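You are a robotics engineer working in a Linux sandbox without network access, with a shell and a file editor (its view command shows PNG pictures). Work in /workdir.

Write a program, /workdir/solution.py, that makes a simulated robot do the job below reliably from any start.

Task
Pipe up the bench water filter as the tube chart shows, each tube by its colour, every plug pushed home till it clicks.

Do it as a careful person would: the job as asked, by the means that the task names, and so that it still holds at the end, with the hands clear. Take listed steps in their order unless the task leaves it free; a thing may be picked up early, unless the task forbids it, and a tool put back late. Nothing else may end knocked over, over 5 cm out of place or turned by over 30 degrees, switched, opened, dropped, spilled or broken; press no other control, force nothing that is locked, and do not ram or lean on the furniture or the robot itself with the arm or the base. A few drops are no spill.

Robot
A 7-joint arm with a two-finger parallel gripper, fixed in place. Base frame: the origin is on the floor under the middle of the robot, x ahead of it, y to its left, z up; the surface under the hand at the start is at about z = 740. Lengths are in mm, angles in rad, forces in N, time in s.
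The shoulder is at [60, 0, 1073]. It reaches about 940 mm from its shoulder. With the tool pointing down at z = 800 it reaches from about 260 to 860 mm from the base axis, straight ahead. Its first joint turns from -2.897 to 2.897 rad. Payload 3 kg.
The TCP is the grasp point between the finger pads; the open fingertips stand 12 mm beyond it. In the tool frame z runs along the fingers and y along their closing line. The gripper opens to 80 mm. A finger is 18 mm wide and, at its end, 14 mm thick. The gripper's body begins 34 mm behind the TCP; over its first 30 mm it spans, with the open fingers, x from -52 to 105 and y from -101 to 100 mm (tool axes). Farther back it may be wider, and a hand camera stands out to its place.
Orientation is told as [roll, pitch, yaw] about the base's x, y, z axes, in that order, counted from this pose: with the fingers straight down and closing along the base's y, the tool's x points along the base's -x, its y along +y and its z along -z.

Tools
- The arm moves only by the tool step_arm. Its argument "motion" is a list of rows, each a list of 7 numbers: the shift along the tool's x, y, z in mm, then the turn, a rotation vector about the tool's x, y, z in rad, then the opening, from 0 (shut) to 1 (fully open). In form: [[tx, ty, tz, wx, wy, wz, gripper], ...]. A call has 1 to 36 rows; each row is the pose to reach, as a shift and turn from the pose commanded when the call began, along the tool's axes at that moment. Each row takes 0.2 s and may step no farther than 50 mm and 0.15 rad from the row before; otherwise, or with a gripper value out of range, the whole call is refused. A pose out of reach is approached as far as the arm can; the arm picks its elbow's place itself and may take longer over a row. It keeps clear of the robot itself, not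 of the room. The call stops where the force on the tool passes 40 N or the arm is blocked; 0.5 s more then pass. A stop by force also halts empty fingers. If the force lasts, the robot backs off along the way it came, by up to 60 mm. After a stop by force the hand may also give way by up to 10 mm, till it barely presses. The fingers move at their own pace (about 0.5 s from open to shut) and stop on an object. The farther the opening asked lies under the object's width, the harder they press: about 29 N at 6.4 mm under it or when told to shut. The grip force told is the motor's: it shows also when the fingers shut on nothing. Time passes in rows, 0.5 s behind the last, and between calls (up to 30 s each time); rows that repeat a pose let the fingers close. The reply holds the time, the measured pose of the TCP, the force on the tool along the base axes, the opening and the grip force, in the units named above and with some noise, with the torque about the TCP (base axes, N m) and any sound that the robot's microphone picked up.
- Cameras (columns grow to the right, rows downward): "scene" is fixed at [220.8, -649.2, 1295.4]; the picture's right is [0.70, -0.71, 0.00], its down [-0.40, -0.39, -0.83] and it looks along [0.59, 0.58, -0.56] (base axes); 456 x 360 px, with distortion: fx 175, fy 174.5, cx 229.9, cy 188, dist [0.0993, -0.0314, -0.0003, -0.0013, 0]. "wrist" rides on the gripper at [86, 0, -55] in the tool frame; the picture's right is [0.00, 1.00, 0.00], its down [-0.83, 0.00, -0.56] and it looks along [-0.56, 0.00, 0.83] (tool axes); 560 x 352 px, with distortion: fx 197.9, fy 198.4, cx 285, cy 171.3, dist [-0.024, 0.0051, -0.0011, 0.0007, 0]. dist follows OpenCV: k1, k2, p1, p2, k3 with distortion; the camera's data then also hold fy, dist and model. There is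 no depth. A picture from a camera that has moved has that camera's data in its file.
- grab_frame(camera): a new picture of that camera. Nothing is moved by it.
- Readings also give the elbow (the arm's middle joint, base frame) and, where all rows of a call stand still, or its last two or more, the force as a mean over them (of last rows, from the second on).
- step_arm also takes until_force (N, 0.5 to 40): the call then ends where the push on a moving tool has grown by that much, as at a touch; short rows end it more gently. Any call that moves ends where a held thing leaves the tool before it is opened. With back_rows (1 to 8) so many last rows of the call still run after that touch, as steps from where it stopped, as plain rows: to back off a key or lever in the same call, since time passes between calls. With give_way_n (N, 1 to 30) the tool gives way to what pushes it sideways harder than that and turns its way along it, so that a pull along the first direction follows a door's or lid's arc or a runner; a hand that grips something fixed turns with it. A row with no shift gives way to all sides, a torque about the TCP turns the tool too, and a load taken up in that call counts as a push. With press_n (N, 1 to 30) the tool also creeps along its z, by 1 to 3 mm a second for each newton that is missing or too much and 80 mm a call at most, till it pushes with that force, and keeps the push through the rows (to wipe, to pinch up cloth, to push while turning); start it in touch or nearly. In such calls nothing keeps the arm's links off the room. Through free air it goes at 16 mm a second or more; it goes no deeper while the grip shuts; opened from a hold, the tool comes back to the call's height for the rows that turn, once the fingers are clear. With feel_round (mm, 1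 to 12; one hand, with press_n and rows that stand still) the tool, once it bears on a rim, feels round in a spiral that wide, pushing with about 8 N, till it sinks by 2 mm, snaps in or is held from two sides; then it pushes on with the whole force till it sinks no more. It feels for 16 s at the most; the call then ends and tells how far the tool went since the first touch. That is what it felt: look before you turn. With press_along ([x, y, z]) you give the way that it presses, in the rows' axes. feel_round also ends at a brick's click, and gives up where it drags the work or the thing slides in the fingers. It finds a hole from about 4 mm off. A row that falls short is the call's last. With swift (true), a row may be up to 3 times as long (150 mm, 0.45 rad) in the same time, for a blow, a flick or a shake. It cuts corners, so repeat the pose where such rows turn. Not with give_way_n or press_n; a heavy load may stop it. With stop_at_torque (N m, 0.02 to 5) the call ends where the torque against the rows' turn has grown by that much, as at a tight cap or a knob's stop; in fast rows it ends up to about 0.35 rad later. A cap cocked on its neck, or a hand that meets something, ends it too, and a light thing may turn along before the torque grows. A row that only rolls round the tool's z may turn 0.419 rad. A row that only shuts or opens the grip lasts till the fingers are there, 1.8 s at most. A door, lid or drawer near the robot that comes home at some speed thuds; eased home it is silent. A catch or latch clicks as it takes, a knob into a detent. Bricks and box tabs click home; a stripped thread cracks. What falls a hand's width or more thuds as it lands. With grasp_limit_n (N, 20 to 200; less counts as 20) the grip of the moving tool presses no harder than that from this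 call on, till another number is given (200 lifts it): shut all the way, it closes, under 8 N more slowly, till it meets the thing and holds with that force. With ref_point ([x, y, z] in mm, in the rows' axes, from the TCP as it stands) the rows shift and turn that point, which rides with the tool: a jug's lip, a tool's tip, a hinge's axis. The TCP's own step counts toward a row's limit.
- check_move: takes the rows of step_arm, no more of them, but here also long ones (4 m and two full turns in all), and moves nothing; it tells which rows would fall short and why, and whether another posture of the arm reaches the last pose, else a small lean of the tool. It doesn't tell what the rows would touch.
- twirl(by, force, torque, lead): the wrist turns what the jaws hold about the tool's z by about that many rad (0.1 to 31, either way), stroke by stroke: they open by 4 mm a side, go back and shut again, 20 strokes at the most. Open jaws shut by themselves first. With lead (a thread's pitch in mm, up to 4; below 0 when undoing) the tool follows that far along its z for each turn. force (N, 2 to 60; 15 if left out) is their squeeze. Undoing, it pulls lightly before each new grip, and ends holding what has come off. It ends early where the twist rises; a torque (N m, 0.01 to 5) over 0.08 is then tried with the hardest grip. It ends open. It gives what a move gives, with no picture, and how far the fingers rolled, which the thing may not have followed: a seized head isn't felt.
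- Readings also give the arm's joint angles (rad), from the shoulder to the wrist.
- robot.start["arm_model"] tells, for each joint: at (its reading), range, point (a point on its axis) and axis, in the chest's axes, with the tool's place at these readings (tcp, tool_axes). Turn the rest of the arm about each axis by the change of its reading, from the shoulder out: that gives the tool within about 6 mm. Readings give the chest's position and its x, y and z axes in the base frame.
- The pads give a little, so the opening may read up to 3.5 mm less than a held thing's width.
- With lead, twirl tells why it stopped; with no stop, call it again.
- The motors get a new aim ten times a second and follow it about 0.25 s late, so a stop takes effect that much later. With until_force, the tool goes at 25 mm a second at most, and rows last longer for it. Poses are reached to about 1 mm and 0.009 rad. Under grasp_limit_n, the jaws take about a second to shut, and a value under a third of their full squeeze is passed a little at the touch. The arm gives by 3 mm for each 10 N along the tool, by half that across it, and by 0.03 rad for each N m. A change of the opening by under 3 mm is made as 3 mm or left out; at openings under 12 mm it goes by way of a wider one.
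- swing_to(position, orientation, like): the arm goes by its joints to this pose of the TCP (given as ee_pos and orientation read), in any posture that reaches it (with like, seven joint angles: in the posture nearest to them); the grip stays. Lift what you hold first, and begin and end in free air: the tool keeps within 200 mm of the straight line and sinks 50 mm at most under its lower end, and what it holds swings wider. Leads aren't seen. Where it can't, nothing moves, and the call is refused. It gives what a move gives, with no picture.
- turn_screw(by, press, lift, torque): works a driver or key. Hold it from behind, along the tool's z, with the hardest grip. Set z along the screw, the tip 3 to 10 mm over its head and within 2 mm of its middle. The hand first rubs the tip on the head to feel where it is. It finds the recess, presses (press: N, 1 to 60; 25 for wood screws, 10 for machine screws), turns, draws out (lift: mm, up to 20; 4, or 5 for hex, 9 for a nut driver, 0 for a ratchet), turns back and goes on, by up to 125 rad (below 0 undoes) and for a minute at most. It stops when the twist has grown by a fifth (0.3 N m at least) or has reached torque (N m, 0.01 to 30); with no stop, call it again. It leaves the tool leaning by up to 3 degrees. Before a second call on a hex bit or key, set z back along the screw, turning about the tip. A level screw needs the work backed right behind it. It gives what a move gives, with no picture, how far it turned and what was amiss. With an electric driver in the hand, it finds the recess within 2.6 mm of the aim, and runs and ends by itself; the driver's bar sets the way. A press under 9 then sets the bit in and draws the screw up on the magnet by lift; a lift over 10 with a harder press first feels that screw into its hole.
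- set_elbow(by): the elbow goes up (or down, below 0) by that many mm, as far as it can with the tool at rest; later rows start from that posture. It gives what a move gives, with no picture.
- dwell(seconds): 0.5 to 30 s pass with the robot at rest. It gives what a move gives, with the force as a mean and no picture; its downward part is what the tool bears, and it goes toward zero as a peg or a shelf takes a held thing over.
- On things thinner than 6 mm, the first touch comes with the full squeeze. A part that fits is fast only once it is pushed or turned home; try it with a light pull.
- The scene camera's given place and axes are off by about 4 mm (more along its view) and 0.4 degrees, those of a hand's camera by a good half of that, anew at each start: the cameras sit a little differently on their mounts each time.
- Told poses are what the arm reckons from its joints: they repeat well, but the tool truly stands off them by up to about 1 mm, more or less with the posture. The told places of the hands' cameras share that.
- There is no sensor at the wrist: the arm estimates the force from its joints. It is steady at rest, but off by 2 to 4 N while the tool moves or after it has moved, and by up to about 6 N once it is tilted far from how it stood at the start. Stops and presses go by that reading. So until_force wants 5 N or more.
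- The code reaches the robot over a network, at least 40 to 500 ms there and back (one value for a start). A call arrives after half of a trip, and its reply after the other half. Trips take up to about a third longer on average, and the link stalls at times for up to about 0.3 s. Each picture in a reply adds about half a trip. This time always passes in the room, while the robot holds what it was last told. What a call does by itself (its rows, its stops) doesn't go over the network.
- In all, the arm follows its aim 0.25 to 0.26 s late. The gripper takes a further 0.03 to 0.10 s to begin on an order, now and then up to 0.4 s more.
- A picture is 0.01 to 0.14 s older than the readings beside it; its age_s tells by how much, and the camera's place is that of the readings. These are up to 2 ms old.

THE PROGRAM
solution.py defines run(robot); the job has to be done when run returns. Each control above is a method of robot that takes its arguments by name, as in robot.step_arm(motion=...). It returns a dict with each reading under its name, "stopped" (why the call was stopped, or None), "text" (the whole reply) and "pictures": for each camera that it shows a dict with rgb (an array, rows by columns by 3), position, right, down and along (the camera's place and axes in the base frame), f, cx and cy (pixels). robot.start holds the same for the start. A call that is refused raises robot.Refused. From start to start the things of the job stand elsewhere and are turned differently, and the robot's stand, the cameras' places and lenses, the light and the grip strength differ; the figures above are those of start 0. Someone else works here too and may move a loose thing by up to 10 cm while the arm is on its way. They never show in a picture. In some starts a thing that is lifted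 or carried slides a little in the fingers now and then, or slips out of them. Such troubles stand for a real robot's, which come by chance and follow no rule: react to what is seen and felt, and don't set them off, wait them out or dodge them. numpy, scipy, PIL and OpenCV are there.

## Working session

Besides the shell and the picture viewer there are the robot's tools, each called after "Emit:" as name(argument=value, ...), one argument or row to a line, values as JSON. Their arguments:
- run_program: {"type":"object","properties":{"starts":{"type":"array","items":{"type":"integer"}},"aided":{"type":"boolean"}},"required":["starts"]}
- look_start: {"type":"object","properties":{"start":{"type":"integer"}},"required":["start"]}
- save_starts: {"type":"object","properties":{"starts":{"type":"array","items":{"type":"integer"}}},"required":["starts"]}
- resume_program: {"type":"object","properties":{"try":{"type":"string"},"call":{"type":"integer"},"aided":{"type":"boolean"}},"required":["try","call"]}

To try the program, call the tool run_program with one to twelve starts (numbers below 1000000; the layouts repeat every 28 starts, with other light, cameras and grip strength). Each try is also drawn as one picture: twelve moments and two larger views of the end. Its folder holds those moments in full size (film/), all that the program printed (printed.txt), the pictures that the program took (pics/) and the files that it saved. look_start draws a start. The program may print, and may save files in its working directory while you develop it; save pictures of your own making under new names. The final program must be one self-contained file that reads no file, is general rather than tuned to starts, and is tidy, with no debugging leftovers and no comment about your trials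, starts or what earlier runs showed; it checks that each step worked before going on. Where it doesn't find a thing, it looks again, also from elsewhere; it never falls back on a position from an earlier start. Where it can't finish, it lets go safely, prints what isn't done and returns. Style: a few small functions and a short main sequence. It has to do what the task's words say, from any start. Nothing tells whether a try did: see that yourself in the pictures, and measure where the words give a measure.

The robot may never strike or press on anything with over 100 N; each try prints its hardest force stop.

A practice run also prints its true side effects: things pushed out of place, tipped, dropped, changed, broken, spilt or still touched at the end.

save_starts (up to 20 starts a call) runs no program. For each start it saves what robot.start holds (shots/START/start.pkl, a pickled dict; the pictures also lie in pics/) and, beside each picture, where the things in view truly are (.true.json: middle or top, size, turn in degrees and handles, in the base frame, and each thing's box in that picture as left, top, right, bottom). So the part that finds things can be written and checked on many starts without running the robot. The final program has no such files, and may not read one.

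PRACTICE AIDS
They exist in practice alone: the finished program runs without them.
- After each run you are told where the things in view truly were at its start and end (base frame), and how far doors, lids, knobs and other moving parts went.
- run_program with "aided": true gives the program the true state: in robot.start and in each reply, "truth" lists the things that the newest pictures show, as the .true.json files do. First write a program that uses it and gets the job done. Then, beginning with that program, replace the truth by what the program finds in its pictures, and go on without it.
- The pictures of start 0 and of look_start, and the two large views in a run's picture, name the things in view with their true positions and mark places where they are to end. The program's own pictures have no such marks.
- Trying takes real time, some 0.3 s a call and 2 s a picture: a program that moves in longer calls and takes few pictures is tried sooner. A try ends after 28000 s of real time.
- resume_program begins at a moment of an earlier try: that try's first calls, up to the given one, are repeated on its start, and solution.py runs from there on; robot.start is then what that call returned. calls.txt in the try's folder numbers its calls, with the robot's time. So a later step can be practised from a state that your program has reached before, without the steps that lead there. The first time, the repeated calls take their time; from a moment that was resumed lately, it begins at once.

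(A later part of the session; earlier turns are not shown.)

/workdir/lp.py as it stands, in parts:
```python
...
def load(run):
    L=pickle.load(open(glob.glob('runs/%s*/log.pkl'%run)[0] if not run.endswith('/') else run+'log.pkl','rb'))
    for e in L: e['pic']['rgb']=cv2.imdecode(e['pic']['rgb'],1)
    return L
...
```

```bash
cd /workdir && cat src/bench.py && cat src/dev.py
```

```text
def rough_bench(view, step=5.0):
    """The filter's frame (x, y, z, yaw), roughly, from its blue, white and black cartridges; None if unseen."""
    xs, ys = np.arange(-200, 1100, step), np.arange(-900, 900, step)
    spots = points(xs[:, None], ys[None, :], TABLE_Z + 55)
    light = view.grey / np.percentile(view.grey[:view.last_row], 65)
    plain = ramp(np.ptp(view.rgb, axis=2) / (view.rgb.max(2) + 5.0), 0.34, 0.24)
    images = view.maps["blue"], plain * ramp(light, 0.62, 0.42), plain * ramp(light, 0.85, 1.15)
    layers = [np.nan_to_num(view.sample(image.astype(np.float32), spots)) for image in images]
    span = np.arange(-54, 55) * step
    best, bench = 0.6, None
    for yaw in np.radians(np.arange(-100, 101, 3)):
        x, y, _ = np.moveaxis(points(span[:, None], span[None, :], 0) @ turn_about_z(yaw), -1, 0)

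        def box(x0, x1, middle, half):
            inside = (x > x0) & (x < x1) & (abs(y - middle) < half)
            return inside / inside.sum()

        blue, black, white = (box(80, 185, middle, 20) for middle in (-110, 110, 0))
        kernels = (blue - box(10, 60, -110, 40) - box(80, 185, -50, 15) - box(80, 185, -170, 15),
                   black - box(20, 60, 110, 40) - (box(80, 140, 170, 15) + white) / 2,
                   0.65 * white + (box(25, 60, 0, 220) - box(-80, -40, 0, 220) - box(85, 140, 0, 130)) / 2)
        matches = [np.clip(cv2.filter2D(layer, -1, kernel, borderType=0), 0, 1) for layer, kernel in zip(layers, kernels)]
        score = np.cbrt(np.prod(matches, 0))
        i, j = np.unravel_index(score.argmax(), score.shape)
        if score[i, j] > best:
            best, bench = score[i, j], np.array([xs[i], ys[j], TABLE_Z, yaw])
    return bench


def find_ports(view, window):
    """(port's place, pixel) for each empty port that is seen within so many mm of where it is expected."""
    span = np.arange(-14, 14.1, 0.5)
    radius = np.hypot(span[:, None], span[None, :])
    template = cv2.GaussianBlur(np.select([radius < 3.6, radius < 9.5], [0.15, 0.55], 1).astype(np.float32), (0, 0), 2)
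    span = np.arange(-14 - window, 14.1 + window, 0.5)
    found = []
    for port in points(0, PORT_Y, PORT_Z):
        patch = view.sample(view.grey, port + points(0, span[:, None], span[None, :]))
        if np.isnan(patch).mean() > 0.2:
            continue
        match = cv2.matchTemplate(np.nan_to_num(patch, nan=np.nanmedian(patch)), template, cv2.TM_CCOEFF_NORMED)
        if match.max() > 0.8:
            peak = np.clip(match - (match.max() - 0.06), 0, None)
            y, z = (np.indices(peak.shape) * peak).sum((1, 2)) / peak.sum() * 0.5 - window
            found.append((port, view.project(port + (0, y, z))))
    return found


def fit_bench(pictures, bench, mount, window):
    """Fit the filter's frame and the camera's mounting error to the ports; also tells how many ports agree."""
    sightings = [(picture, *seen) for picture in pictures for seen in find_ports(picture.placed(bench, mount), window)]

    def misfit(x):
        errors = [(picture.placed(x[:4], x[4:]).project(port) - pixel) / 0.3 for picture, port, pixel in sightings]
        return np.concatenate(errors + [x[2:3] - TABLE_Z, x[4:7] / 2, x[7:] / 0.004])

    fit = least_squares(misfit, np.r_[bench, mount], loss="soft_l1", x_scale=[1, 1, 1, 0.003] + [1] * 3 + [0.003] * 3)
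    return fit.x[:4], fit.x[4:], int((np.hypot(*fit.fun[:-7].reshape(-1, 2).T) < 4).sum())


def read_chart(view):
    """The colour for each port from left to right, by lines scanned across the chart's eight leads; or None."""
    names = list(HUES)
    thin = np.array([cv2.morphologyEx(cv2.blur(view.maps[name], (2, 3)), cv2.MORPH_TOPHAT, np.ones((1, 13))) for name in names])
    labels = np.where(thin.max(0) > 0.17, thin.argmax(0), -1)
    columns = np.arange(labels.shape[1])[::-1]
    votes = Counter()
    for slope in np.arange(-0.3, 0.31, 0.03):
        for row in range(20, 300):
            rows = np.clip(row + slope * (columns - view.centre[0]), 0, labels.shape[0] - 1).astype(int)
            line = labels[rows, columns]
            starts = np.r_[0, np.flatnonzero(np.diff(line)) + 1]
            runs = np.c_[line[starts], starts, np.diff(np.r_[starts, len(line)])]
            runs = runs[(runs[:, 0] >= 0) & (runs[:, 2] >= 2)]
            for first in range(len(runs) - 7):
                leads, gaps = runs[first:first + 8, 0], np.diff(runs[first:first + 8, 1])
                if (np.bincount(leads, minlength=4) == 2).all() and gaps.max() < 2 * gaps.min():
                    votes[tuple(leads)] += 1
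    ranked = votes.most_common(2) + [((), 0)] * 2
    return [names[k] for k in ranked[0][0]] if ranked[0][1] >= 10 + 3 * ranked[1][1] else None


# ---- development logging
import pickle as _pk, time as _time
_LOG, _TXT = [], []
_state = {'n': 0}
np.set_printoptions(suppress=True, precision=2, linewidth=200)
def _say(*a):
    _TXT.append(' '.join(str(x) for x in a))
class _Spy:
    def __init__(s, r): s._r = r; s.start = r.start; s.Refused = r.Refused
    def __getattr__(s, name):
        f = getattr(s._r, name)
        def call(**kw):
            o = f(**kw); _state['n'] += 1
            if name == 'grab_frame':
                _state['pic'] = _state.get('pic', 0) + 1
                p = dict(o['pictures']['wrist']); p['rgb'] = cv2.imencode('.png', p['rgb'])[1]
                arm = _state.get('arm')
                _LOG.append(dict(n=_state['n'], pic=p, truth=o.get('truth'), pose=(o.get('ee_pos'), o.get('orientation')), bench=arm.bench.copy(), mount=arm.mount.copy()))
                _say('  #%d pic %d' % (_state['n'], len(_LOG) - 1))
            return o
        return call
_move = Arm.move
def _spy_move(s, position=None, axes=None, opening=None, step=40, hold=0, **g):
    _state['arm'] = s
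    tgt = s.aim[0] if position is None else np.array(position, float)
    r = _move(s, position, axes, opening, step, hold, **g); o = s.reply
    if g or not r or s.opening == 0 or o.get('heard'):
        p, R = s.pose(); back = turn_about_z(-s.bench[3])
        _say('  #%d t%.0f' % (_state['n'], o['t']), 'to', tgt.round(1), 'at', p.round(1), 'F', (back @ o['ft_force']).round(1), 'w', o['width'], o['grip_force'], {k: v for k, v in g.items() if k != 'press_along'} or '', (o['stopped'] or '')[:75].replace('the force on the tool changed by as much as was asked; th', 'touch'), o.get('heard') or '', o.get('the tool went since the first touch') or '', '' if r or g else 'NOT '+o['text'][-200:].replace('\n',' '))
    return r
Arm.move = _spy_move
def _fmt(x):
    if isinstance(x, np.ndarray): return str(x.T.round(2)).replace('\n', '')
    if isinstance(x, (list, tuple)): return '(' + ', '.join(_fmt(y) for y in x) + ')'
    if isinstance(x, float): return '%.3f' % x
    return str(x)
def _wrap(name, show):
    f = globals()[name]
    def w(*a, **k):
        try: r = f(*a, **k)
        except Setback as e:
            _say('SETBACK in', name, e); raise
        t = show(a, r)
        if t: _say(name, t)
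        return r
    globals()[name] = w
for _n, _s in dict(choose=lambda a, r: _fmt(r), loose_plugs=lambda a, r: a[1] + _fmt(r), pick=lambda a, r: _fmt(r), seen_in_hand=lambda a, r: _fmt(r),
        push_home=lambda a, r: 'ok', carry=lambda a, r: '', learn_chart=lambda a, r: ''.join(c[0] for c in r), fit_bench=lambda a, r: _fmt(r),
        plan_grasp=lambda a, r: '   %s %s ' % (a[1], a[2][:2].round()) + (_fmt((r[0], r[1], r[3])) if r else 'None'),
        fit_plug=lambda a, r: ('   ' + _fmt(r)) if len(a[0]) == 1 else '').items():
    if _n in globals(): _wrap(_n, _s)
_run = run
def run(robot):
    try: _run(_Spy(robot))
    finally:
        open('log.txt', 'w').write('\n'.join(_TXT) + '\n'); _pk.dump(_LOG, open('log.pkl', 'wb'))
```

```bash
cd /workdir && cat src/act.py
```

```text
FINGERS_DOWN = np.diag([-1.0, 1.0, -1.0])
TRAVEL_Z, CARRY_Z, CARRY_X = 115.0, 70.0, -62.0
RUN_UP_X = -135.0
GRIP_OFFSET = np.array([7.0, 0.0, 7.0])
TILT = 0.22


class Setback(Exception):
    """A step did not work out; the bench has to be looked at anew."""


def hand_axes(yaw, tilt):
    """The tool's axes with the fingers down, leaning forward by tilt."""
    return Rotation.from_euler("xyz", [0, -tilt, yaw]).as_matrix() @ FINGERS_DOWN


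class Arm:
    """The robot, moved and read in the filter's frame: x into its face, y to the left, z up from the table."""

    def __init__(self, robot):
        self.robot, self.reply = robot, robot.start
        self.bench, self.mount = np.zeros(4), np.zeros(6)
        self.opening = 80.0
        self.aim = self.pose()

    def pose(self):
        back = turn_about_z(-self.bench[3])
        axes = Rotation.from_euler("xyz", self.reply["orientation"]).as_matrix() @ FINGERS_DOWN
        return back @ (self.reply["ee_pos"] - self.bench[:3]), back @ axes

    def adopt(self, bench):
        turn = turn_about_z(self.bench[3] - bench[3])
        shift = turn_about_z(-bench[3]) @ (self.bench[:3] - bench[:3])
        self.bench, self.aim = bench, (turn @ self.aim[0] + shift, turn @ self.aim[1])

    def move(self, position=None, axes=None, opening=None, step=40, hold=0, **guards):
        """Go straight to a pose; tells whether the hand got there."""
        start, start_axes = self.aim
        position = start if position is None else np.array(position, float)
        axes = start_axes if axes is None else axes
        self.opening = self.opening if opening is None else opening
        way = np.r_[(position - start) @ start_axes, Rotation.from_matrix(start_axes.T @ axes).as_rotvec()]
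        count = int(np.clip(np.ceil(max(np.linalg.norm(way[:3]) / step, np.linalg.norm(way[3:]) / 0.12)), 1, 36 - hold))
        rows = [[*(way * min(k / count, 1)).tolist(), self.opening / 80] for k in range(1, count + hold + 1)]
        self.reply = self.robot.step_arm(motion=rows, **guards)
        miss = np.inf if self.reply["stopped"] else np.linalg.norm(self.pose()[0] - position)
        self.aim = (position, axes) if miss < 1.6 and "press_n" not in guards else self.pose()
        return miss < 5

    def shift(self, x, y, z, **options):
        return self.move(self.aim[0] + (x, y, z), **options)

    def travel(self, position, axes, opening=None):
        """Go to a pose with the empty hand, keeping above the filter on the way."""
        if self.aim[0][2] < TRAVEL_Z - 5:
            self.move([*self.aim[0][:2], TRAVEL_Z], step=25)
        return self.move([*position[:2], max(position[2], TRAVEL_Z)], axes, opening, hold=1)

    def picture(self):
        return View(self.robot.grab_frame(camera="wrist")["pictures"]["wrist"])

    def look(self):
        return self.picture().placed(self.bench, self.mount)

    def picture_from(self, x, y, z, yaw, tilt):
        self.travel((x, y, z), hand_axes(yaw, tilt))
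        return self.picture()


def locate_filter(arm):
    """Find the filter from high up, then measure it by its ports; the arm works in its frame from there on."""
    ahead = np.clip(np.arctan2(arm.aim[0][1], arm.aim[0][0]), 0, 0.7)
    for bearing in ahead + np.array([0, 0.5, -0.5, 1.0, -1.0, 0.2]):
        arm.adopt(np.array([0, 0, TABLE_Z, bearing]))
        bench = rough_bench(arm.picture_from(330, 0, 400, 0, 0.2))
        if bench is None:
            continue
        arm.adopt(bench)
        pictures = [arm.picture_from(-260, 0, 190, 0, 0.3)]
        bench, mount, seen = fit_bench(pictures, bench, np.zeros(6), 20)
        if seen < 6:
            continue
        arm.adopt(bench)
        for pose in (-170, 170, 150, -0.7, 0.3), (-140, 90, 115, 0, TILT), (-140, -90, 115, 0, TILT), (-170, -170, 150, 0.7, 0.3):
            pictures.append(arm.picture_from(*pose))
        bench, arm.mount, seen = fit_bench(pictures, bench, mount, 6)
        if seen >= 12:
            return arm.adopt(bench)
    raise Setback("the filter was not found")


def learn_chart(arm):
    for pose in (-40, 0, 330, 0, 0.4), (0, 60, 330, 0, 0.45), (0, -60, 330, 0, 0.45), (-120, 0, 300, 0, 0.55):
        chart = read_chart(arm.picture_from(*pose))
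        if chart:
            return chart
    raise Setback("the chart could not be read")


def survey(arm):
    """Three views of the table in front of the filter, from the nearer side to the other."""
    side = 1 if arm.aim[0][1] > 0 else -1
    poses = (-130, 250 * side, 260, 0, -0.1), (-240, 0, 220, 0, 0.2), (-130, -250 * side, 260, 0, -0.1)
    return [arm.picture_from(*pose).placed(arm.bench, arm.mount) for pose in poses]


def block(xs, ys, zs):
    return np.stack(np.meshgrid(xs, ys, zs), -1).reshape(-1, 3)


HAND = np.vstack([block([-9, 9], np.arange(-30, 31, 10), [12]), block([-9, 9], np.arange(-45, 46, 10), [-15]),
                  block([-20, 0, 20], np.arange(-100, 101, 10), [-34, -50, -65]),
                  block([-52, -36], [-15, 0, 15], [-45, -65]), block([60, 80, 105], [-30, -10, 10, 30], [-40, -65])])


def clearance(position, axes, filled):
    """The gap between the hand and the filter, the chart and the plugs in their ports."""
    boxes = [((0, -230, -50), (200, 230, 81)), ((215, -300, -50), (500, 300, 290))]
    boxes += [((-31, PORT_Y[k] - 8, -50), (0, PORT_Y[k] + 8, PORT_Z + 8)) for k in filled]
    low, high = np.array(boxes).transpose(1, 0, 2)
    spots = (position + HAND @ axes.T)[:, None]
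    return np.maximum(low - spots, spots - high).max(2).min()


def clutter(views, colour, spots):
    """How surely something lies at each spot: a tube of one other colour shows there in all views."""
    shown = np.array([[view.sample(view.maps[name], spots) for name in HUES] for view in views])
    anything = np.nan_to_num(shown.max(1), nan=1.0).min(0)
    other = np.nanmean(np.nan_to_num(shown[:, [name != colour for name in HUES]], nan=0.5), 0).max(0)
    return ramp(anything, 0.3, 0.7) * ramp(other, 0.5, 0.7)


def plan_grasp(views, colour, plug, filled):
    """The grasp (cost, position, axes, opening) that disturbs the least; None where the hand has no room."""
    level = turn_about_z(plug[3])
    position = plug[:3] + plug_axes(plug) @ GRIP_OFFSET
    position[2] = max(position[2] - 1, 15)
    tilts = [tilt for tilt in (TILT + np.clip(plug[4], -0.08, 0.08), 0.3, 0.36)
             if clearance(position, hand_axes(plug[3], tilt), filled) > 3]
    if not tilts or abs(plug[3]) > 2.2:
        return None
    xs, ys, zs = np.arange(-10, 34, 2.0), np.arange(-40, 41, 2.0), np.arange(-13, 36, 2.0)
    spots = position + points(xs[:, None, None], ys[None, :, None], zs[None, None, :]) @ level.T
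    taken = clutter(views, colour, spots)
    above = taken[:, abs(ys) < 6][..., zs > 0].max((1, 2)).mean()
    beside = taken[xs < 13].max(2).mean(0)
    options = []
    for opening, aside in (32, 0), (26, 0), (32, 4), (32, -4), (26, 2), (26, -2):
        under = beside[(abs(ys - aside) > opening / 2 - 1) & (abs(ys - aside) < opening / 2 + 16)].sum()
        between = beside[abs(ys - aside) <= opening / 2 - 1].sum()
        cost = 0.3 * under + 0.6 * between + 4 * above + 0.02 * (32 - opening) + 0.03 * abs(aside)
        options.append((cost, position + aside * level[:, 1], hand_axes(plug[3], tilts[0]), opening))
    return min(options, key=lambda option: option[0])


def held_plug(arm, offset):
    """The pose of a plug that sits at offset (its place in the tool's axes, its pitch against the tool)."""
    position, axes = arm.pose()
    return np.r_[position + axes @ offset[:3], np.arctan2(-axes[0, 1], axes[1, 1]), offset[3] + np.arcsin(-axes[2, 0])]


def offset_in_hand(arm, plug):
    position, axes = arm.pose()
    return np.r_[(plug[:3] - position) @ axes, plug[4] - np.arcsin(-axes[2, 0])]


def seen_in_hand(arm, colour, offset):
    """Measure how the plug sits in the fingers."""
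    if not 12 < arm.reply["width"] < 19:
        raise Setback("the plug is not in the fingers")
    view, plug = arm.look(), held_plug(arm, offset)
    view.last_row, view.maps[colour] = 320, ramp(view.maps[colour], 0.03, 0.33)
    for _ in range(2):
        plug, error = fit_plug([view], colour, plug, np.array([0.2, 0.2, 4, 0.05, 0.15]))
    if error > 0.2:
        raise Setback("the plug sits askew in the fingers")
    return offset_in_hand(arm, plug)


def pick(arm, views, colour, plug, filled):
    """Take the plug by its body and tell how it sits in the hand."""
    _, position, axes, opening = plan_grasp(views, colour, plug, filled)
    if not (arm.travel(position, axes, opening) and arm.move(position + 50 * UP, step=20, hold=1)):
        raise Setback("the plug is out of reach")
    view = arm.look()
    closer, error = fit_plug([view], colour, plug, np.array([5, 5, 0.2, 0.2, 0.02]))
    if error > 0.12 or np.linalg.norm(closer[:3] - plug[:3]) > 8:
        raise Setback("the plug has moved")
    grasp = plan_grasp(views + [view], colour, closer, filled)
    if grasp is None:
        raise Setback("there is no room for the hand")
    _, position, axes, opening = grasp
    arm.move(position + 35 * UP, axes, opening, step=15)
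    arm.move(position, step=5, until_force=6)
    if arm.pose()[0][2] > position[2] + 6:
        raise Setback("something lies under the fingers")
    arm.move(opening=0, hold=3)
    offset = offset_in_hand(arm, closer)
    offset[1] = 0
    return offset


def carry(arm, port, run_up):
    """Lift the plug over the other tubes to its port. A run-up leaves the tube's free end well off the filter."""
    (x, y, _), level = arm.aim[0], hand_axes(0, TILT)
    back = min(x, RUN_UP_X if run_up else CARRY_X)
    route = [(x, y, None), (back, y, None)] if x > CARRY_X else [(x, y, None)]
    route += [(back, PORT_Y[port], level)] if run_up else []
    for x, y, axes in route + [(CARRY_X, PORT_Y[port], level)]:
        if not arm.move((x, y, CARRY_Z), axes, step=20):
            raise Setback("the plug slipped out or its tube is caught")


def push_home(arm, offset, port):
    """Line the held plug up with the port, feel it in and push till it clicks."""
    tilt = np.clip(-offset[3], 0.15, 0.5)
    axes, pitch = hand_axes(0, tilt), offset[3] + tilt
    tip = axes @ offset[:3] + PLUG_TIP * np.array([np.cos(pitch), 0, np.sin(pitch)])
    if abs(pitch) > 0.12 or not -15 < tip[2] < 2:
        raise Setback("the plug has slid in the fingers")
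    mouth = np.array([0, PORT_Y[port], PORT_Z]) - tip
    for aside in (0, 0, 0), (0, 0, 3), (0, 0, -3):
        arm.move(mouth + aside - (12, 0, 0), axes, step=10)
        arm.shift(22, 0, 0, step=2, until_force=6)
        arm.move(hold=3, press_n=25, feel_round=5, press_along=axes[0].tolist())
        if "snap" in str(arm.reply.get("heard")):
            return
        arm.move([mouth[0] - 12, *arm.aim[0][1:]], step=5)
    raise Setback("the plug did not click")


def let_go(arm):
    arm.move(opening=30, hold=2)
    arm.move([*arm.aim[0][:2], TRAVEL_Z], step=20)


def put_down(arm, rest):
    """Lay the plug in the fingers on the table at rest (x, y, yaw)."""
    if arm.opening == 0 and arm.reply["width"] > 3 and arm.aim[0][2] > 30:
        arm.move([min(arm.aim[0][0], CARRY_X), arm.aim[0][1], CARRY_Z], step=15)
        arm.move([*rest[:2], CARRY_Z], hand_axes(rest[2], TILT), step=15)
        arm.move([*rest[:2], 17], step=5, until_force=6)
    let_go(arm)


def loose_plugs(views, colour, count):
    plugs = []
    for plug, error, score in sorted(find_plugs(views, colour, (-290, -480), (110, 480)), key=lambda found: found[1]):
        in_port = plug[0] > -45 and abs(plug[1]) < 230 and plug[2] > 25
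        if error < 0.08 and not in_port and all(np.linalg.norm(plug[:3] - other[:3]) > 14 for other in plugs):
            plugs.append(plug)
    return plugs[:count]


def loop_over(ports, plug):
    """How nearly the tube between two ports will come to lie over a loose plug, from 0 to 1."""
    left, right = PORT_Y[ports]
    angles = np.linspace(0, np.pi, 30)
    loop = points(-175 + 0.25 * (left - right), 0, 0) * np.sin(angles)[:, None] ** 0.6 + points(0, (left + right + (left - right) * np.cos(angles)) / 2, 0)
    return np.exp(-(np.linalg.norm(loop[:, :2] - plug[:2], axis=1).min() / 30) ** 2)


def choose(views, chart, filled):
    """The next (colour, plug, port): a begun tube first, else the one that is freest and buries the fewest."""
    free = {colour: [k for k in range(8) if chart[k] == colour and k not in filled] for colour in HUES}
    loose = {colour: loose_plugs(views, colour, len(ports)) for colour, ports in free.items() if ports}
    options = []
    for colour, plugs in loose.items():
        ports = free[colour]
        if len(plugs) == 2:
            left = turn_about_z(np.angle(np.exp(1j * plugs[0][3]) + np.exp(1j * plugs[1][3])))[:, 1]
            plugs.sort(key=lambda plug: -plug[:3] @ left)
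        others = [plug for name in loose if name != colour for plug in loose[name]]
        burying = sum(loop_over(ports, plug) for plug in others) + 3 if len(ports) == 2 else 0
        for plug, port in zip(plugs, ports):
            grasp = plan_grasp(views, colour, plug, filled)
            if grasp and len(plugs) == len(ports):
                pushed = len(ports) == 2 and (PORT_Y[port] - plug[1]) * (PORT_Y[port] - PORT_Y[ports].mean()) < 0
                options.append((grasp[0] + burying + 0.3 * pushed, colour, plug, port))
    if not options:
        raise Setback("no plug can be taken")
    return min(options, key=lambda option: option[0])[1:]


def run(robot):
    arm, filled = Arm(robot), set()
    locate_filter(arm)
    chart = learn_chart(arm)
    for _ in range(12):
        try:
            views = survey(arm)
            colour, plug, port = choose(views, chart, filled)
            first = colour not in [chart[k] for k in filled]
            rest = (RUN_UP_X, PORT_Y[port], 0) if first else plug[[0, 1, 3]]
            known = pick(arm, views, colour, plug, filled)
            before = seen_in_hand(arm, colour, known)
            carry(arm, port, first)
            offset = seen_in_hand(arm, colour, before)
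            offset[3] += known[3] - before[3]
            push_home(arm, offset, port)
            filled.add(port)
            let_go(arm)
        except Setback as setback:
            print(setback)
            if "no plug" in str(setback):
                break
            put_down(arm, rest)
        if len(filled) == 8:
            break
    survey(arm)
    print(len(filled), "plugs are home")
```

```bash
cd /workdir && cat dbg.py lp.py sv.py t13.py src/exp1.py && ls runs && ls runs/012* | head -30
```

```text
exec(open('src/see.py').read()+open('src/bench.py').read()+open('src/act.py').read())
from lp import load
import sys,time
np.set_printoptions(suppress=True,precision=2,linewidth=200)
def views_of(L,k): return [View(e['pic']).placed(e['bench'],e['mount']) for e in L[k-1:k+2]]
def truths(L,k,col):
    e=L[k]; T={}
    for x in L[k-1:k+2]:
        for t in x['truth'] or []:
            if t['name']==col+' tube plug':
                yaw=np.radians(t['yaw']+90)-e['bench'][3]; T[tuple(t['centre'])]=np.r_[(t['centre']-e['bench'][:3])@turn_about_z(e['bench'][3])-17*np.array([np.cos(yaw),np.sin(yaw),0]),yaw,np.radians(t['tilt']-90)]
    return list(T.values())
def draw(im,v,p,k,col=(255,255,255)):
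    for part in (BODY,STEM):
        uv=(v.project(p[:3]+part@plug_axes(p).T)+.5)*k-.5
        cv2.polylines(im,[cv2.convexHull(np.round(uv).astype(np.int32))],True,col,1,cv2.LINE_AA)
def dots(im,v,P,k,col=(255,255,255)):
    for uv in (v.project(P[:,:3])+.5)*k-.5: cv2.circle(im,tuple(np.round(uv).astype(int)),1,col,-1)
import pickle,cv2,sys,glob,numpy as np
def load(run):
    L=pickle.load(open(glob.glob('runs/%s*/log.pkl'%run)[0] if not run.endswith('/') else run+'log.pkl','rb'))
    for e in L: e['pic']['rgb']=cv2.imdecode(e['pic']['rgb'],1)
    return L
if __name__=='__main__':
    L=load('runs/'+sys.argv[1]+'/'); cols=int(sys.argv[2]); sc=float(sys.argv[3]); T=[]
    for k in sys.argv[4:]:
        im=cv2.resize(L[int(k)]['pic']['rgb'][:,:,::-1],None,fx=sc,fy=sc,interpolation=cv2.INTER_CUBIC if sc>1 else cv2.INTER_AREA)
        T.append(cv2.putText(im.copy(),k,(4,18),0,.6,(255,255,255),2))
    while len(T)%cols: T.append(T[0]*0)
    cv2.imwrite('tmp/m.png',np.vstack([np.hstack(T[i:i+cols]) for i in range(0,len(T),cols)]))
import sys,os
txt=open('runs/%s/log.txt'%sys.argv[1]).read().split('\n'); ks=[]; last=[]
for j,l in enumerate(txt):
    if ' pic ' in l:
        last.append(l.split()[-1])
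        if j+1<len(txt) and (txt[j+1].startswith('loose') or txt[j+1]=='' or txt[j+1].startswith('seated')): ks.append(last[-2])
print(ks); os.system('python lp.py %s 4 0.85 %s'%(sys.argv[1],' '.join(ks[:16])))
exec(open('dbg.py').read())
L=load('runs/012_start2/'); T=[]
for k in (16,58,64):
    V=views_of(L,k); ims=[cv2.resize(v.rgb[:230,:,::-1],None,fx=1.6,fy=1.6,interpolation=cv2.INTER_CUBIC) for v in V]
    for col in HUES:
        t0=time.time(); F=find_plugs(V,col,(-290,-480),(110,480)); t1=time.time()
        print(k,col,'true',*[t[:4] for t in truths(L,k,col)])
        for p,e,sc in F: print('     ',p,'%.3f %.2f'%(e,sc))
        for p in truths(L,k,col)[:1]:
            P=trace_tube(V,col,p); print('   trace turn %.1f'%(P[-1,3]-P[0,3]),'minx %.0f'%P[:,0].min(),P[::4,2].round(),round(t1-t0,2),round(time.time()-t1,2))
            for im,v in zip(ims,V): dots(im,v,P,1.6)
    T.append(np.hstack(ims[:2]))
cv2.imwrite('tmp/m.png',np.vstack(T))

def run(robot):
    arm = Arm(robot); arm.adopt(np.array([627.3,-48.9,740,0.0]))
    np.set_printoptions(suppress=True,precision=1)
    def truth():
        o=robot.grab_frame(camera='wrist'); p=arm.pose()[0]
        T=[np.r_[t['centre']-arm.bench[:3],t['yaw']+90,t['tilt']-90] for t in o['truth'] if t['name']=='blue tube plug']
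        return min(T,key=lambda t:np.linalg.norm(t[:3]-p))
    g=np.array([491.-627.3,-253+48.9,15])-9*np.array([np.cos(.33),np.sin(.33),0])
    arm.travel(g,hand_axes(.33,TILT),32); arm.move(g+40*UP); arm.move(g,step=5,until_force=6); arm.move(opening=0,hold=3)
    dz=arm.pose()[0][2]-8
    for dp,dy,h in [(0,0,0),(0,0,1.5),(0,0,-1.5),(4,0,0),(-4,0,0),(0,3,0)]:
        arm.move([-100,arm.aim[0][1],60],step=15); arm.move([-62,-137,60],hand_axes(0,TILT),step=15)
        t=truth(); pitch=t[4]
        arm.move([-45,-137-32*np.radians(dy),40+dz-32*np.radians(dp)+h],hand_axes(np.radians(dy),TILT+np.radians(dp-pitch)),step=10); arm.shift(11,0,0,step=3,hold=2)
        f0=np.array(arm.reply['mean force']); print('TRIAL',dp,dy,h,'pitch was',pitch,truth(),arm.pose()[0]); out=[]
        for k in range(18):
            o=robot.step_arm(motion=[[*(np.array([1.5,0,0])@arm.aim[1]).tolist(),0,0,0,0]]*3); arm.reply=o
            f=o['mean force']-f0; out.append('%.1f:%.0f,%.0f,%.0f%s'%(arm.pose()[0][0],-f[0],f[1],f[2],'SNAP' if o.get('heard') else ''))
            if o.get('heard') or f[0]<-26: break
        print(' '.join(out[1:]),truth())
        arm.aim=arm.pose(); out=[]
        for k in range(18):
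            o=robot.step_arm(motion=[[*(np.array([-2,0,0])@arm.aim[1]).tolist(),0,0,0,0]]*3); arm.reply=o
            f=o['mean force']-f0; out.append('%.0f:%.0f%s'%(arm.pose()[0][0],-f[0],o.get('heard') or ''))
            if arm.pose()[0][0]<-34 or o['width']<12: break
        print('  out',' '.join(out)); arm.aim=arm.pose()
        if o['width']<12: break
        arm.shift(-15,0,0,step=5)
002_start1
004_start0
005_start0
006_start0
007_start0
007_start1
007_start10
007_start11
007_start2
007_start3
007_start4
007_start5
007_start6
007_start7
007_start8
007_start9
008_start12
008_start13
008_start14
008_start15
008_start16
008_start17
008_start18
008_start19
008_start20
008_start21
008_start22
008_start25
009_start0
010_start0
011_start0
012_start0
012_start1
012_start2
012_start3
013_start0
014_start0
015_start0
016_start0
runs/012_start0:
calls.txt
film
film.png
log.pkl
log.txt
pics
printed.txt
solution.py

runs/012_start1:
calls.txt
film
film.png
log.pkl
log.txt
pics
printed.txt
solution.py

runs/012_start2:
calls.txt
film
film.png
log.pkl
log.txt
pics
printed.txt
solution.py
```

View /workdir/start0/pics/000_scene.png

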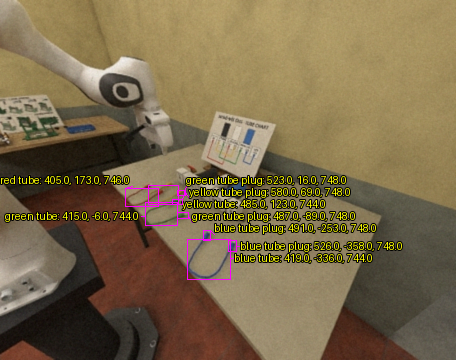

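View /workdir/start0/pics/000_wrist.png

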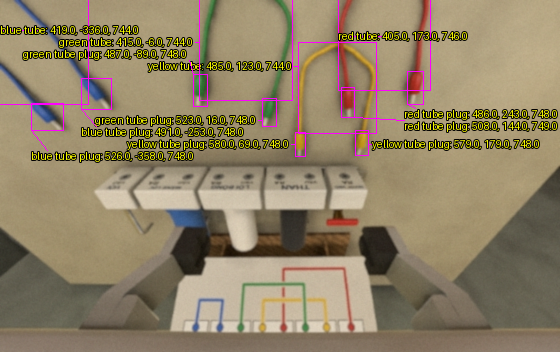

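```bash
cd /workdir && ls shots/0 shots/0/pics && python - <<'E'
import json,glob
print(json.load(open(glob.glob('shots/0/pics/*wrist.true.json')[0])))
E
cat runs/012_start2/log.txt | cut -c1-190 | head -150
```

```text
shots/0:
pics
start.pkl

shots/0/pics:
000_scene.json
000_scene.png
000_scene.true.json
000_wrist.json
000_wrist.png
000_wrist.true.json
{'time_s': 0.0, 'things': [{'name': 'red tube', 'centre': [405.0, 173.0, 746.0], 'corners': [[376.0, 127.0, 748.0], [486.0, 138.0, 750.0], [464.0, 239.0, 748.0], [367.0, 215.0, 743.0]], 'top_z': 751.0, 'box': [338, -14, 430, 90]}, {'name': 'red tube plug', 'centre': [486.0, 243.0, 748.0], 'size': [16.0, 16.0, 46.0], 'yaw': -80.0, 'tilt': 90, 'foot_top_z': [740.0, 756.0], 'box': [407, 71, 423, 104]}, {'name': 'red tube plug', 'centre': [508.0, 144.0, 749.0], 'size': [16.0, 16.0, 46.0], 'yaw': -75.0, 'tilt': 86, 'foot_top_z': [739.0, 759.0], 'box': [341, 87, 354, 117]}, {'name': 'yellow tube', 'centre': [485.0, 123.0, 744.0], 'corners': [[445.0, 81.0, 743.0], [558.0, 69.0, 748.0], [557.0, 179.0, 748.0], [458.0, 171.0, 743.0]], 'top_z': 748.0, 'box': [298, 42, 376, 133]}, {'name': 'yellow tube plug', 'centre': [579.0, 179.0, 748.0], 'size': [16.0, 16.0, 46.0], 'yaw': -89.0, 'tilt': 90, 'foot_top_z': [740.0, 756.0], 'box': [355, 130, 368, 155]}, {'name': 'yellow tube plug', 'centre': [580.0, 69.0, 748.0], 'size': [16.0, 16.0, 46.0], 'yaw': -89.0, 'tilt': 90, 'foot_top_z': [740.0, 756.0], 'box': [295, 132, 305, 156]}, {'name': 'green tube', 'centre': [415.0, -6.0, 744.0], 'corners': [[466.0, -81.0, 748.0], [502.0, 23.0, 748.0], [391.0, 46.0, 743.0], [363.0, -33.0, 743.0]], 'top_z': 748.0, 'box': [199, -14, 292, 100]}, {'name': 'green tube plug', 'centre': [523.0, 16.0, 748.0], 'size': [16.0, 16.0, 46.0], 'yaw': -109.0, 'tilt':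 90, 'foot_top_z': [740.0, 756.0], 'box': [262, 98, 276, 126]}, {'name': 'green tube plug', 'centre': [487.0, -89.0, 748.0], 'size': [16.0, 16.0, 46.0], 'yaw': -109.0, 'tilt': 90, 'foot_top_z': [740.0, 756.0], 'box': [193, 74, 207, 106]}, {'name': 'blue tube', 'centre': [419.0, -336.0, 744.0], 'corners': [[395.0, -386.0, 743.0], [505.0, -365.0, 748.0], [470.0, -260.0, 748.0], [367.0, -309.0, 743.0]], 'top_z': 748.0, 'box': [-8, -13, 88, 104]}, {'name': 'blue tube plug', 'centre': [491.0, -253.0, 748.0], 'size': [16.0, 16.0, 46.0], 'yaw': -71.0, 'tilt': 90, 'foot_top_z': [740.0, 756.0], 'box': [81, 78, 111, 109]}, {'name': 'blue tube plug', 'centre': [526.0, -358.0, 748.0], 'size': [16.0, 16.0, 46.0], 'yaw': -71.0, 'tilt': 90, 'foot_top_z': [740.0, 756.0], 'box': [31, 103, 63, 130]}]}
  #2 pic 0
  #4 pic 1
fit_bench ([545.   335.   740.     0.77], [0. 0. 0. 0. 0. 0.], 0)
  #6 pic 2
  #7 t12 to [-260.    0.  190.] at [-269.    37.3  218.7] F [0.3 0.9 1.5] w 79.9 0.0     NOT s body; short by 9.0 mm and 0.017 rad) joints allow a turn about the tool's z of: [1.571, 0.0] ch
  #8 pic 3
fit_bench ([551.23 337.59 739.48   0.78], [-0.01  2.03 -1.43  0.    0.    0.  ], 8)
  #10 pic 4
  #12 pic 5
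  #14 pic 6
  #16 pic 7
fit_bench ([549.99 336.54 739.54   0.78], [-0.37  0.97 -2.92  0.    0.    0.  ], 13)
  #18 pic 8
learn_chart rygrygbb
  #20 pic 9
  #22 pic 10
  #24 pic 11
loose_plugs red([-154.1   192.31    8.79    0.08    0.01], [-144.82   92.71    9.64    0.17   -0.07])
loose_plugs yellow([-64.5  135.7    8.18  -0.28   0.02], [-94.28  29.88   7.55  -0.28   0.01])
loose_plugs green([-131.23  -41.36    7.53    0.23    0.01], [-105.03 -148.6     7.35    0.24    0.01])
loose_plugs blue([ -87.25 -324.79    7.59    0.01   -0.01], [ -91.02 -214.87    7.51    0.02    0.01])
plan_grasp    red [-154.  192.] (0.03380639, [-147.19  192.9    15.  ], 32)
plan_grasp    red [-145.   93.] (0.0, [-137.45   93.96   15.12], 32)
plan_grasp    yellow [-65. 136.] (0.0, [-57.9  133.82  15.  ], 32)
plan_grasp    yellow [-94.  30.] (0.0, [-87.62  27.93  15.  ], 32)
plan_grasp    green [-131.  -41.] (0.0, [-124.47  -39.74   15.  ], 32)
plan_grasp    green [-105. -149.] (0.0, [ -98.33 -146.94   15.  ], 32)
plan_grasp    blue [ -91. -215.] (0.0, [ -84.08 -214.71   15.  ], 32)
plan_grasp    blue [ -87. -325.] (0.0, [ -80.19 -324.73   15.  ], 32)
choose (green, [-131.23  -41.36    7.53    0.23    0.01], 2)
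plan_grasp    green [-131.  -41.] (0.0, [-124.47  -39.74   15.  ], 32)
  #27 pic 12
fit_plug    ([-130.86  -41.33    7.42    0.23   -0.04], 0.043)
plan_grasp    green [-131.  -41.] (0.0, [-123.77  -39.65   15.  ], 32)
  #29 t42 to [-123.8  -39.6   15. ] at [-123.4  -39.4   15.7] F [ 1.2 -0.2  2.1] w 32.2 0.1 {'until_force': 6}    
  #30 t43 to [-123.8  -39.6   15. ] at [-123.4  -39.4   15.8] F [ 1.1 -0.4  1.9] w 15.1 30.8     
pick [ 9.02  0.    6.87 -0.22]
  #31 pic 13
fit_plug    ([-130.93  -41.47    6.45    0.24   -0.15], 0.079)
fit_plug    ([-131.01  -41.58    6.49    0.23   -0.15], 0.076)
seen_in_hand [ 9.38 -0.38  7.75 -0.33]
  #32 t45 to [-123.8  -39.6   70. ] at [-123.8  -39.3   70.8] F [1.3 0.  0.3] w 15.1 31.0     
  #33 t47 to [-135.   83.   70.] at [-135.    83.2   70.5] F [1.8 0.2 1.1] w 15.1 31.0     
  #34 t48 to [-62.  83.  70.] at [-61.7  83.5  70.9] F [-0.4  0.1  0.7] w 15.1 30.9     
  #35 pic 14
fit_plug    ([-69.14  82.45  63.03  -0.    -0.09], 0.078)
fit_plug    ([-69.16  82.27  63.17  -0.    -0.09], 0.068)
seen_in_hand [ 8.99 -1.23  5.89 -0.31]
  #36 t50 to [-43.4  84.2  47.6] at [-42.6  84.9  48.2] F [-0.1  0.3  0.8] w 15.1 31.0     
  #37 t53 to [-21.4  84.2  47.6] at [-25.7  84.   46.9] F [ 3.7 -0.1 -2.9] w 15.1 31.2 {'until_force': 6} stopped in row 11: the force on the tool changed by as much as was asked; t   
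  #38 t56 to [-25.7  84.   46.9] at [-15.7  83.9  47.7] F [-0.5 -0.1 -1.1] w 15.1 30.9 {'press_n': 25, 'feel_round': 5} stopped in row 4: it sank and bears again, or is held from two sides; 
push_home ok
  #42 pic 15
  #44 pic 16
  #46 pic 17
loose_plugs red([-154.03  192.15    8.52    0.09    0.02])
loose_plugs yellow([-64.51 135.49   8.28  -0.28   0.01], [-94.36  29.84   7.83  -0.28   0.  ])
loose_plugs green([-130.6   -69.22    8.2    -0.93   -0.  ])
loose_plugs blue([ -87.21 -324.85    7.98    0.01   -0.  ], [ -91.2  -214.7     7.65    0.02    0.01])
plan_grasp    red [-154.  192.] (0.030004032, [-147.21  192.73   15.  ], 32)
plan_grasp    yellow [-65. 135.] (0.0, [-57.85 133.59  15.  ], 32)
plan_grasp    yellow [-94.  30.] (0.0, [-87.64  27.93  15.  ], 32)
plan_grasp    green [-131.  -69.] (0.0, [-126.4   -74.83   15.  ], 32)
plan_grasp    blue [ -91. -215.] (0.0, [ -84.27 -214.54   15.  ], 32)
plan_grasp    blue [ -87. -325.] (0.0, [ -80.18 -324.79   15.  ], 32)
choose (green, [-130.6   -69.22    8.2    -0.93   -0.  ], 5)
plan_grasp    green [-131.  -69.] (0.0, [-126.4   -74.83   15.  ], 32)
  #49 pic 18
fit_plug    ([-130.01  -70.59    8.09   -0.93   -0.04], 0.038)
plan_grasp    green [-130.  -71.] (0.0, [-125.67  -76.39   15.  ], 32)
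  #51 t77 to [-125.7  -76.4   15. ] at [-125.4  -76.8   14.6] F [1.3 0.8 2.2] w 30.2 0.2 {'until_force': 6}    
  #52 t78 to [-125.7  -76.4   15. ] at [-125.5  -76.6   14.6] F [1.4 0.9 2.5] w 15.6 30.7     
pick [ 8.6   0.    4.98 -0.22]
  #53 pic 19
fit_plug    ([-130.77  -71.04    7.87   -0.91   -0.03], 0.110)
fit_plug    ([-131.05  -71.13    8.14   -0.92   -0.04], 0.093)
seen_in_hand [ 8.79 -1.16  4.88 -0.22]
  #54 t80 to [-125.7  -76.4   70. ] at [-125.6  -76.6   70. ] F [0.6 0.9 0.2] w 15.6 31.3     
  #55 t82 to [-62. -83.  70.] at [-61.1 -82.7  70.3] F [1.8 0.2 0.6] w 15.6 31.3     
  #56 pic 20
fit_plug    ([-68.68 -83.55  62.57  -0.01  -0.09], 0.080)
fit_plug    ([-68.8  -83.46  62.64  -0.01  -0.09], 0.077)
seen_in_hand [ 9.22 -0.76  5.73 -0.31]
  #57 t84 to [-44.  -82.2  48.3] at [-43.9 -82.5  47.9] F [1.1 0.4 2.4] w 15.6 31.1     
  #58 t86 to [-22.  -82.2  48.3] at [-30.2 -82.6  47.7] F [ 0.4 -0.6  2. ] w 15.6 31.0 {'until_force': 6} stopped in row 9: touch   
  #59 t96 to [-30.2 -82.6  47.7] at [-24.1 -82.   40.5] F [0.9 0.4 1.8] w 15.4 30.9 {'press_n': 25, 'feel_round': 5} stopped in row 4: it sank and bears again, or is held from two sides; the
  #60 t98 to [-44.  -82.   40.5] at [-44.  -81.8  40.1] F [0.9 0.2 1.4] w 15.1 31.0     
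  #61 t99 to [-44.  -82.2  51.3] at [-44.1 -82.3  50.5] F [0.1 0.6 1.4] w 15.1 31.2     
  #62 t102 to [-22.  -82.2  51.3] at [-28.6 -82.1  50.5] F [0.1 1.3 1.7] w 15.1 31.0 {'until_force': 6} stopped in row 10: the force on the tool changed by as much as was asked; t   
  #63 t119 to [-28.6 -82.1  50.5] at [-28.8 -85.8  55.3] F [-8.5  3.5  3.2] w 15.1 30.9 {'press_n': 25, 'feel_round': 5}   [2.2, -2.1, 4.7] 
  #64 t120 to [-44.  -85.8  55.3] at [-41.  -86.3  55.6] F [0.7 0.3 1.5] w 15.1 30.9     
  #65 t122 to [-44.  -82.2  45.3] at [-43.8 -81.8  44.9] F [0.6 1.2 1.4] w 15.1 30.8     
  #66 t124 to [-22.  -82.2  45.3] at [-28.5 -82.4  45.2] F [0.2 0.4 1.4] w 15.1 31.4 {'until_force': 6} stopped in row 10: the force on the tool changed by as much as was asked; t   
  #67 t130 to [-28.5 -82.4  45.2] at [-23.9 -82.3  39.9] F [-2.4 -0.4  3. ] w 15.1 30.7 {'press_n': 25, 'feel_round': 5} stopped in row 4: it sank and bears again, or is held from two sides;
  #68 t132 to [-44.  -82.3  39.9] at [-43.3 -82.5  39.9] F [0.5 1.2 2.3] w 15.1 31.2     
SETBACK in push_home the plug did not click
  #69 t133 to [-62.  -82.3  70. ] at [-61.4 -82.   69.9] F [2.  0.4 1.3] w 15.1 31.3     
  #70 t135 to [-130.6  -69.2   70. ] at [-129.8  -69.2   70.1] F [1.9 0.8 1.9] w 15.1 31.5     
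  #71 t138 to [-130.6  -69.2   17. ] at [-129.6  -69.2   16.5] F [-0.3  0.4  1.8] w 15.1 31.5 {'until_force': 6}    
  #75 pic 21
  #77 pic 22
  #79 pic 23
loose_plugs red([-153.92  192.28    8.74    0.09    0.01])
loose_plugs yellow([-94.16  30.09   7.61  -0.28   0.01], [-64.44 135.69   8.28  -0.28   0.02])
loose_plugs green([-127.88  -65.92    8.01   -0.9    -0.  ])
loose_plugs blue([ -87.05 -324.83    7.64    0.02   -0.01], [ -91.06 -214.69    7.37    0.02    0.01])
plan_grasp    red [-154.  192.] (0.037991263, [-147.05  192.87   15.  ], 32)
plan_grasp    yellow [-64. 136.] (0.0, [-57.82 133.79  15.  ], 32)
plan_grasp    yellow [-94.  30.] (0.0, [-87.49  28.17  15.  ], 32)
plan_grasp    green [-128.  -66.] (0.0, [-123.52  -71.4    15.  ], 32)
plan_grasp    blue [ -91. -215.] (0.0, [ -84.11 -214.55   15.  ], 32)
plan_grasp    blue [ -87. -325.] (0.0, [ -80.   -324.72   15.  ], 32)
choose (green, [-127.88  -65.92    8.01   -0.9    -0.  ], 5)
plan_grasp    green [-128.  -66.] (0.0, [-123.52  -71.4    15.  ], 32)
  #82 pic 24
fit_plug    ([-127.36  -67.66    7.88   -0.9    -0.04], 0.053)
plan_grasp    green [-127.  -68.] (0.0, [-122.83  -73.38   15.  ], 32)
  #84 t159 to [-122.8  -73.4   15. ] at [-122.8  -73.2   14.8] F [1.6 0.6 1.4] w 30.2 0.0 {'until_force': 6}    
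  #85 t161 to [-122.8  -73.4   15. ] at [-122.   -73.4   14.5] F [1.1 0.4 1. ] w 15.6 31.0     
pick [ 8.86  0.    5.11 -0.22]
  #86 pic 25
fit_plug    ([-127.56  -67.7     8.26   -0.88   -0.06], 0.110)
fit_plug    ([-127.8   -67.78    8.32   -0.88   -0.06], 0.094)
seen_in_hand [ 8.96 -1.1   4.64 -0.24]
  #87 t162 to [-122.8  -73.4   70. ] at [-122.5  -73.7   69.5] F [0.8 1.5 1.7] w 15.6 30.9     
  #88 t164 to [-62. -83.  70.] at [-61.4 -83.   69.4] F [1.5 0.8 0.7] w 15.6 31.4     
  #89 pic 26
fit_plug    ([-69.23 -83.95  62.67  -0.02  -0.08], 0.084)
fit_plug    ([-69.31 -83.93  62.7   -0.02  -0.08], 0.083)
seen_in_hand [ 9.15 -0.97  4.78 -0.3 ]
  #90 t166 to [-43.6 -82.   47.2] at [-43.2 -82.2  47.2] F [1.1 1.1 1.5] w 15.6 30.9     
  #91 t168 to [-21.6 -82.   47.2] at [-30.  -82.1  46.5] F [ 0.4  0.4 -0.4] w 15.6 30.7 {'until_force': 6} stopped in row 9: touch   
  #92 t174 to [-30.  -82.1  46.5] at [-12.6 -82.1  45.5] F [1.8 0.1 0.3] w 15.4 31.5 {'press_n': 25, 'feel_round': 5} stopped in row 4: it sank and bears again, or is held from two sides; th
push_home ok
  #96 pic 27
  #98 pic 28
  #100 pic 29
loose_plugs red([-154.06  192.4     8.8     0.09    0.01], [-144.72   92.88    9.65    0.17   -0.07])
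loose_plugs yellow([-94.21  30.19   7.52  -0.29   0.01], [-64.24 135.85   8.34  -0.27   0.01])
loose_plugs blue([ -86.68 -324.94    7.15    0.01   -0.01], [ -90.89 -214.68    7.04    0.02    0.01])
plan_grasp    red [-154.  192.] (0.0452939, [-147.14  193.02   15.  ], 32)
plan_grasp    red [-145.   93.] (0.0, [-137.36   94.16   15.14], 32)
plan_grasp    yellow [-64. 136.] (0.0, [-57.55 133.97  15.  ], 32)
plan_grasp    yellow [-94.  30.] (0.0, [-87.57  28.24  15.  ], 32)
plan_grasp    blue [ -91. -215.] (0.0, [ -83.97 -214.52   15.  ], 32)
plan_grasp    blue [ -87. -325.] (0.0, [ -79.62 -324.86   15.  ], 32)
choose (blue, [ -90.89 -214.68    7.04    0.02    0.01], 6)
plan_grasp    blue [ -91. -215.] (0.0, [ -83.97 -214.52   15.  ], 32)
  #103 pic 30
fit_plug    ([ -90.35 -214.57    6.98    0.03   -0.02], 0.019)
```

```bash
cd /workdir && python sv.py 012_start2; cat t9.py
```

```text
['10', '16', '22', '28', '34', '40', '46', '52', '58', '64', '67']
import pickle,sys,time
exec(open('src/see.py').read()+open('src/bench.py').read().replace('    ranked = votes','    print(votes.most_common(2)[1:], max(votes.values()),end=" ")\n    ranked = votes'))
res=pickle.load(open('tmp/res.pkl','rb'))
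np.set_printoptions(suppress=True,precision=1,linewidth=150)
for s,(F,c,f) in res.items():
    S=pickle.load(open(f,'rb')); B=np.array([F[0],F[1],F[3],F[2]])
    t0=time.time()
    b=rough_bench(View(S['over'])); e0=(b[:3]-B[:3])@turn_about_z(B[3])
    P=[View(S[n]) for n in ['v1','v2','v3','n1','n2']]
    b,m,n1=fit_bench(P[:1],b,np.zeros(6),20)
    b,m,n=fit_bench(P,b,m,6)
    print(s,e0[:2],n1,n,b[:3]-B[:3],m[:3]-c[:3],end=' ')
    ch=read_chart(View(S['chart'])); print(ch and ''.join(x[0] for x in ch),round(time.time()-t0,1))
```

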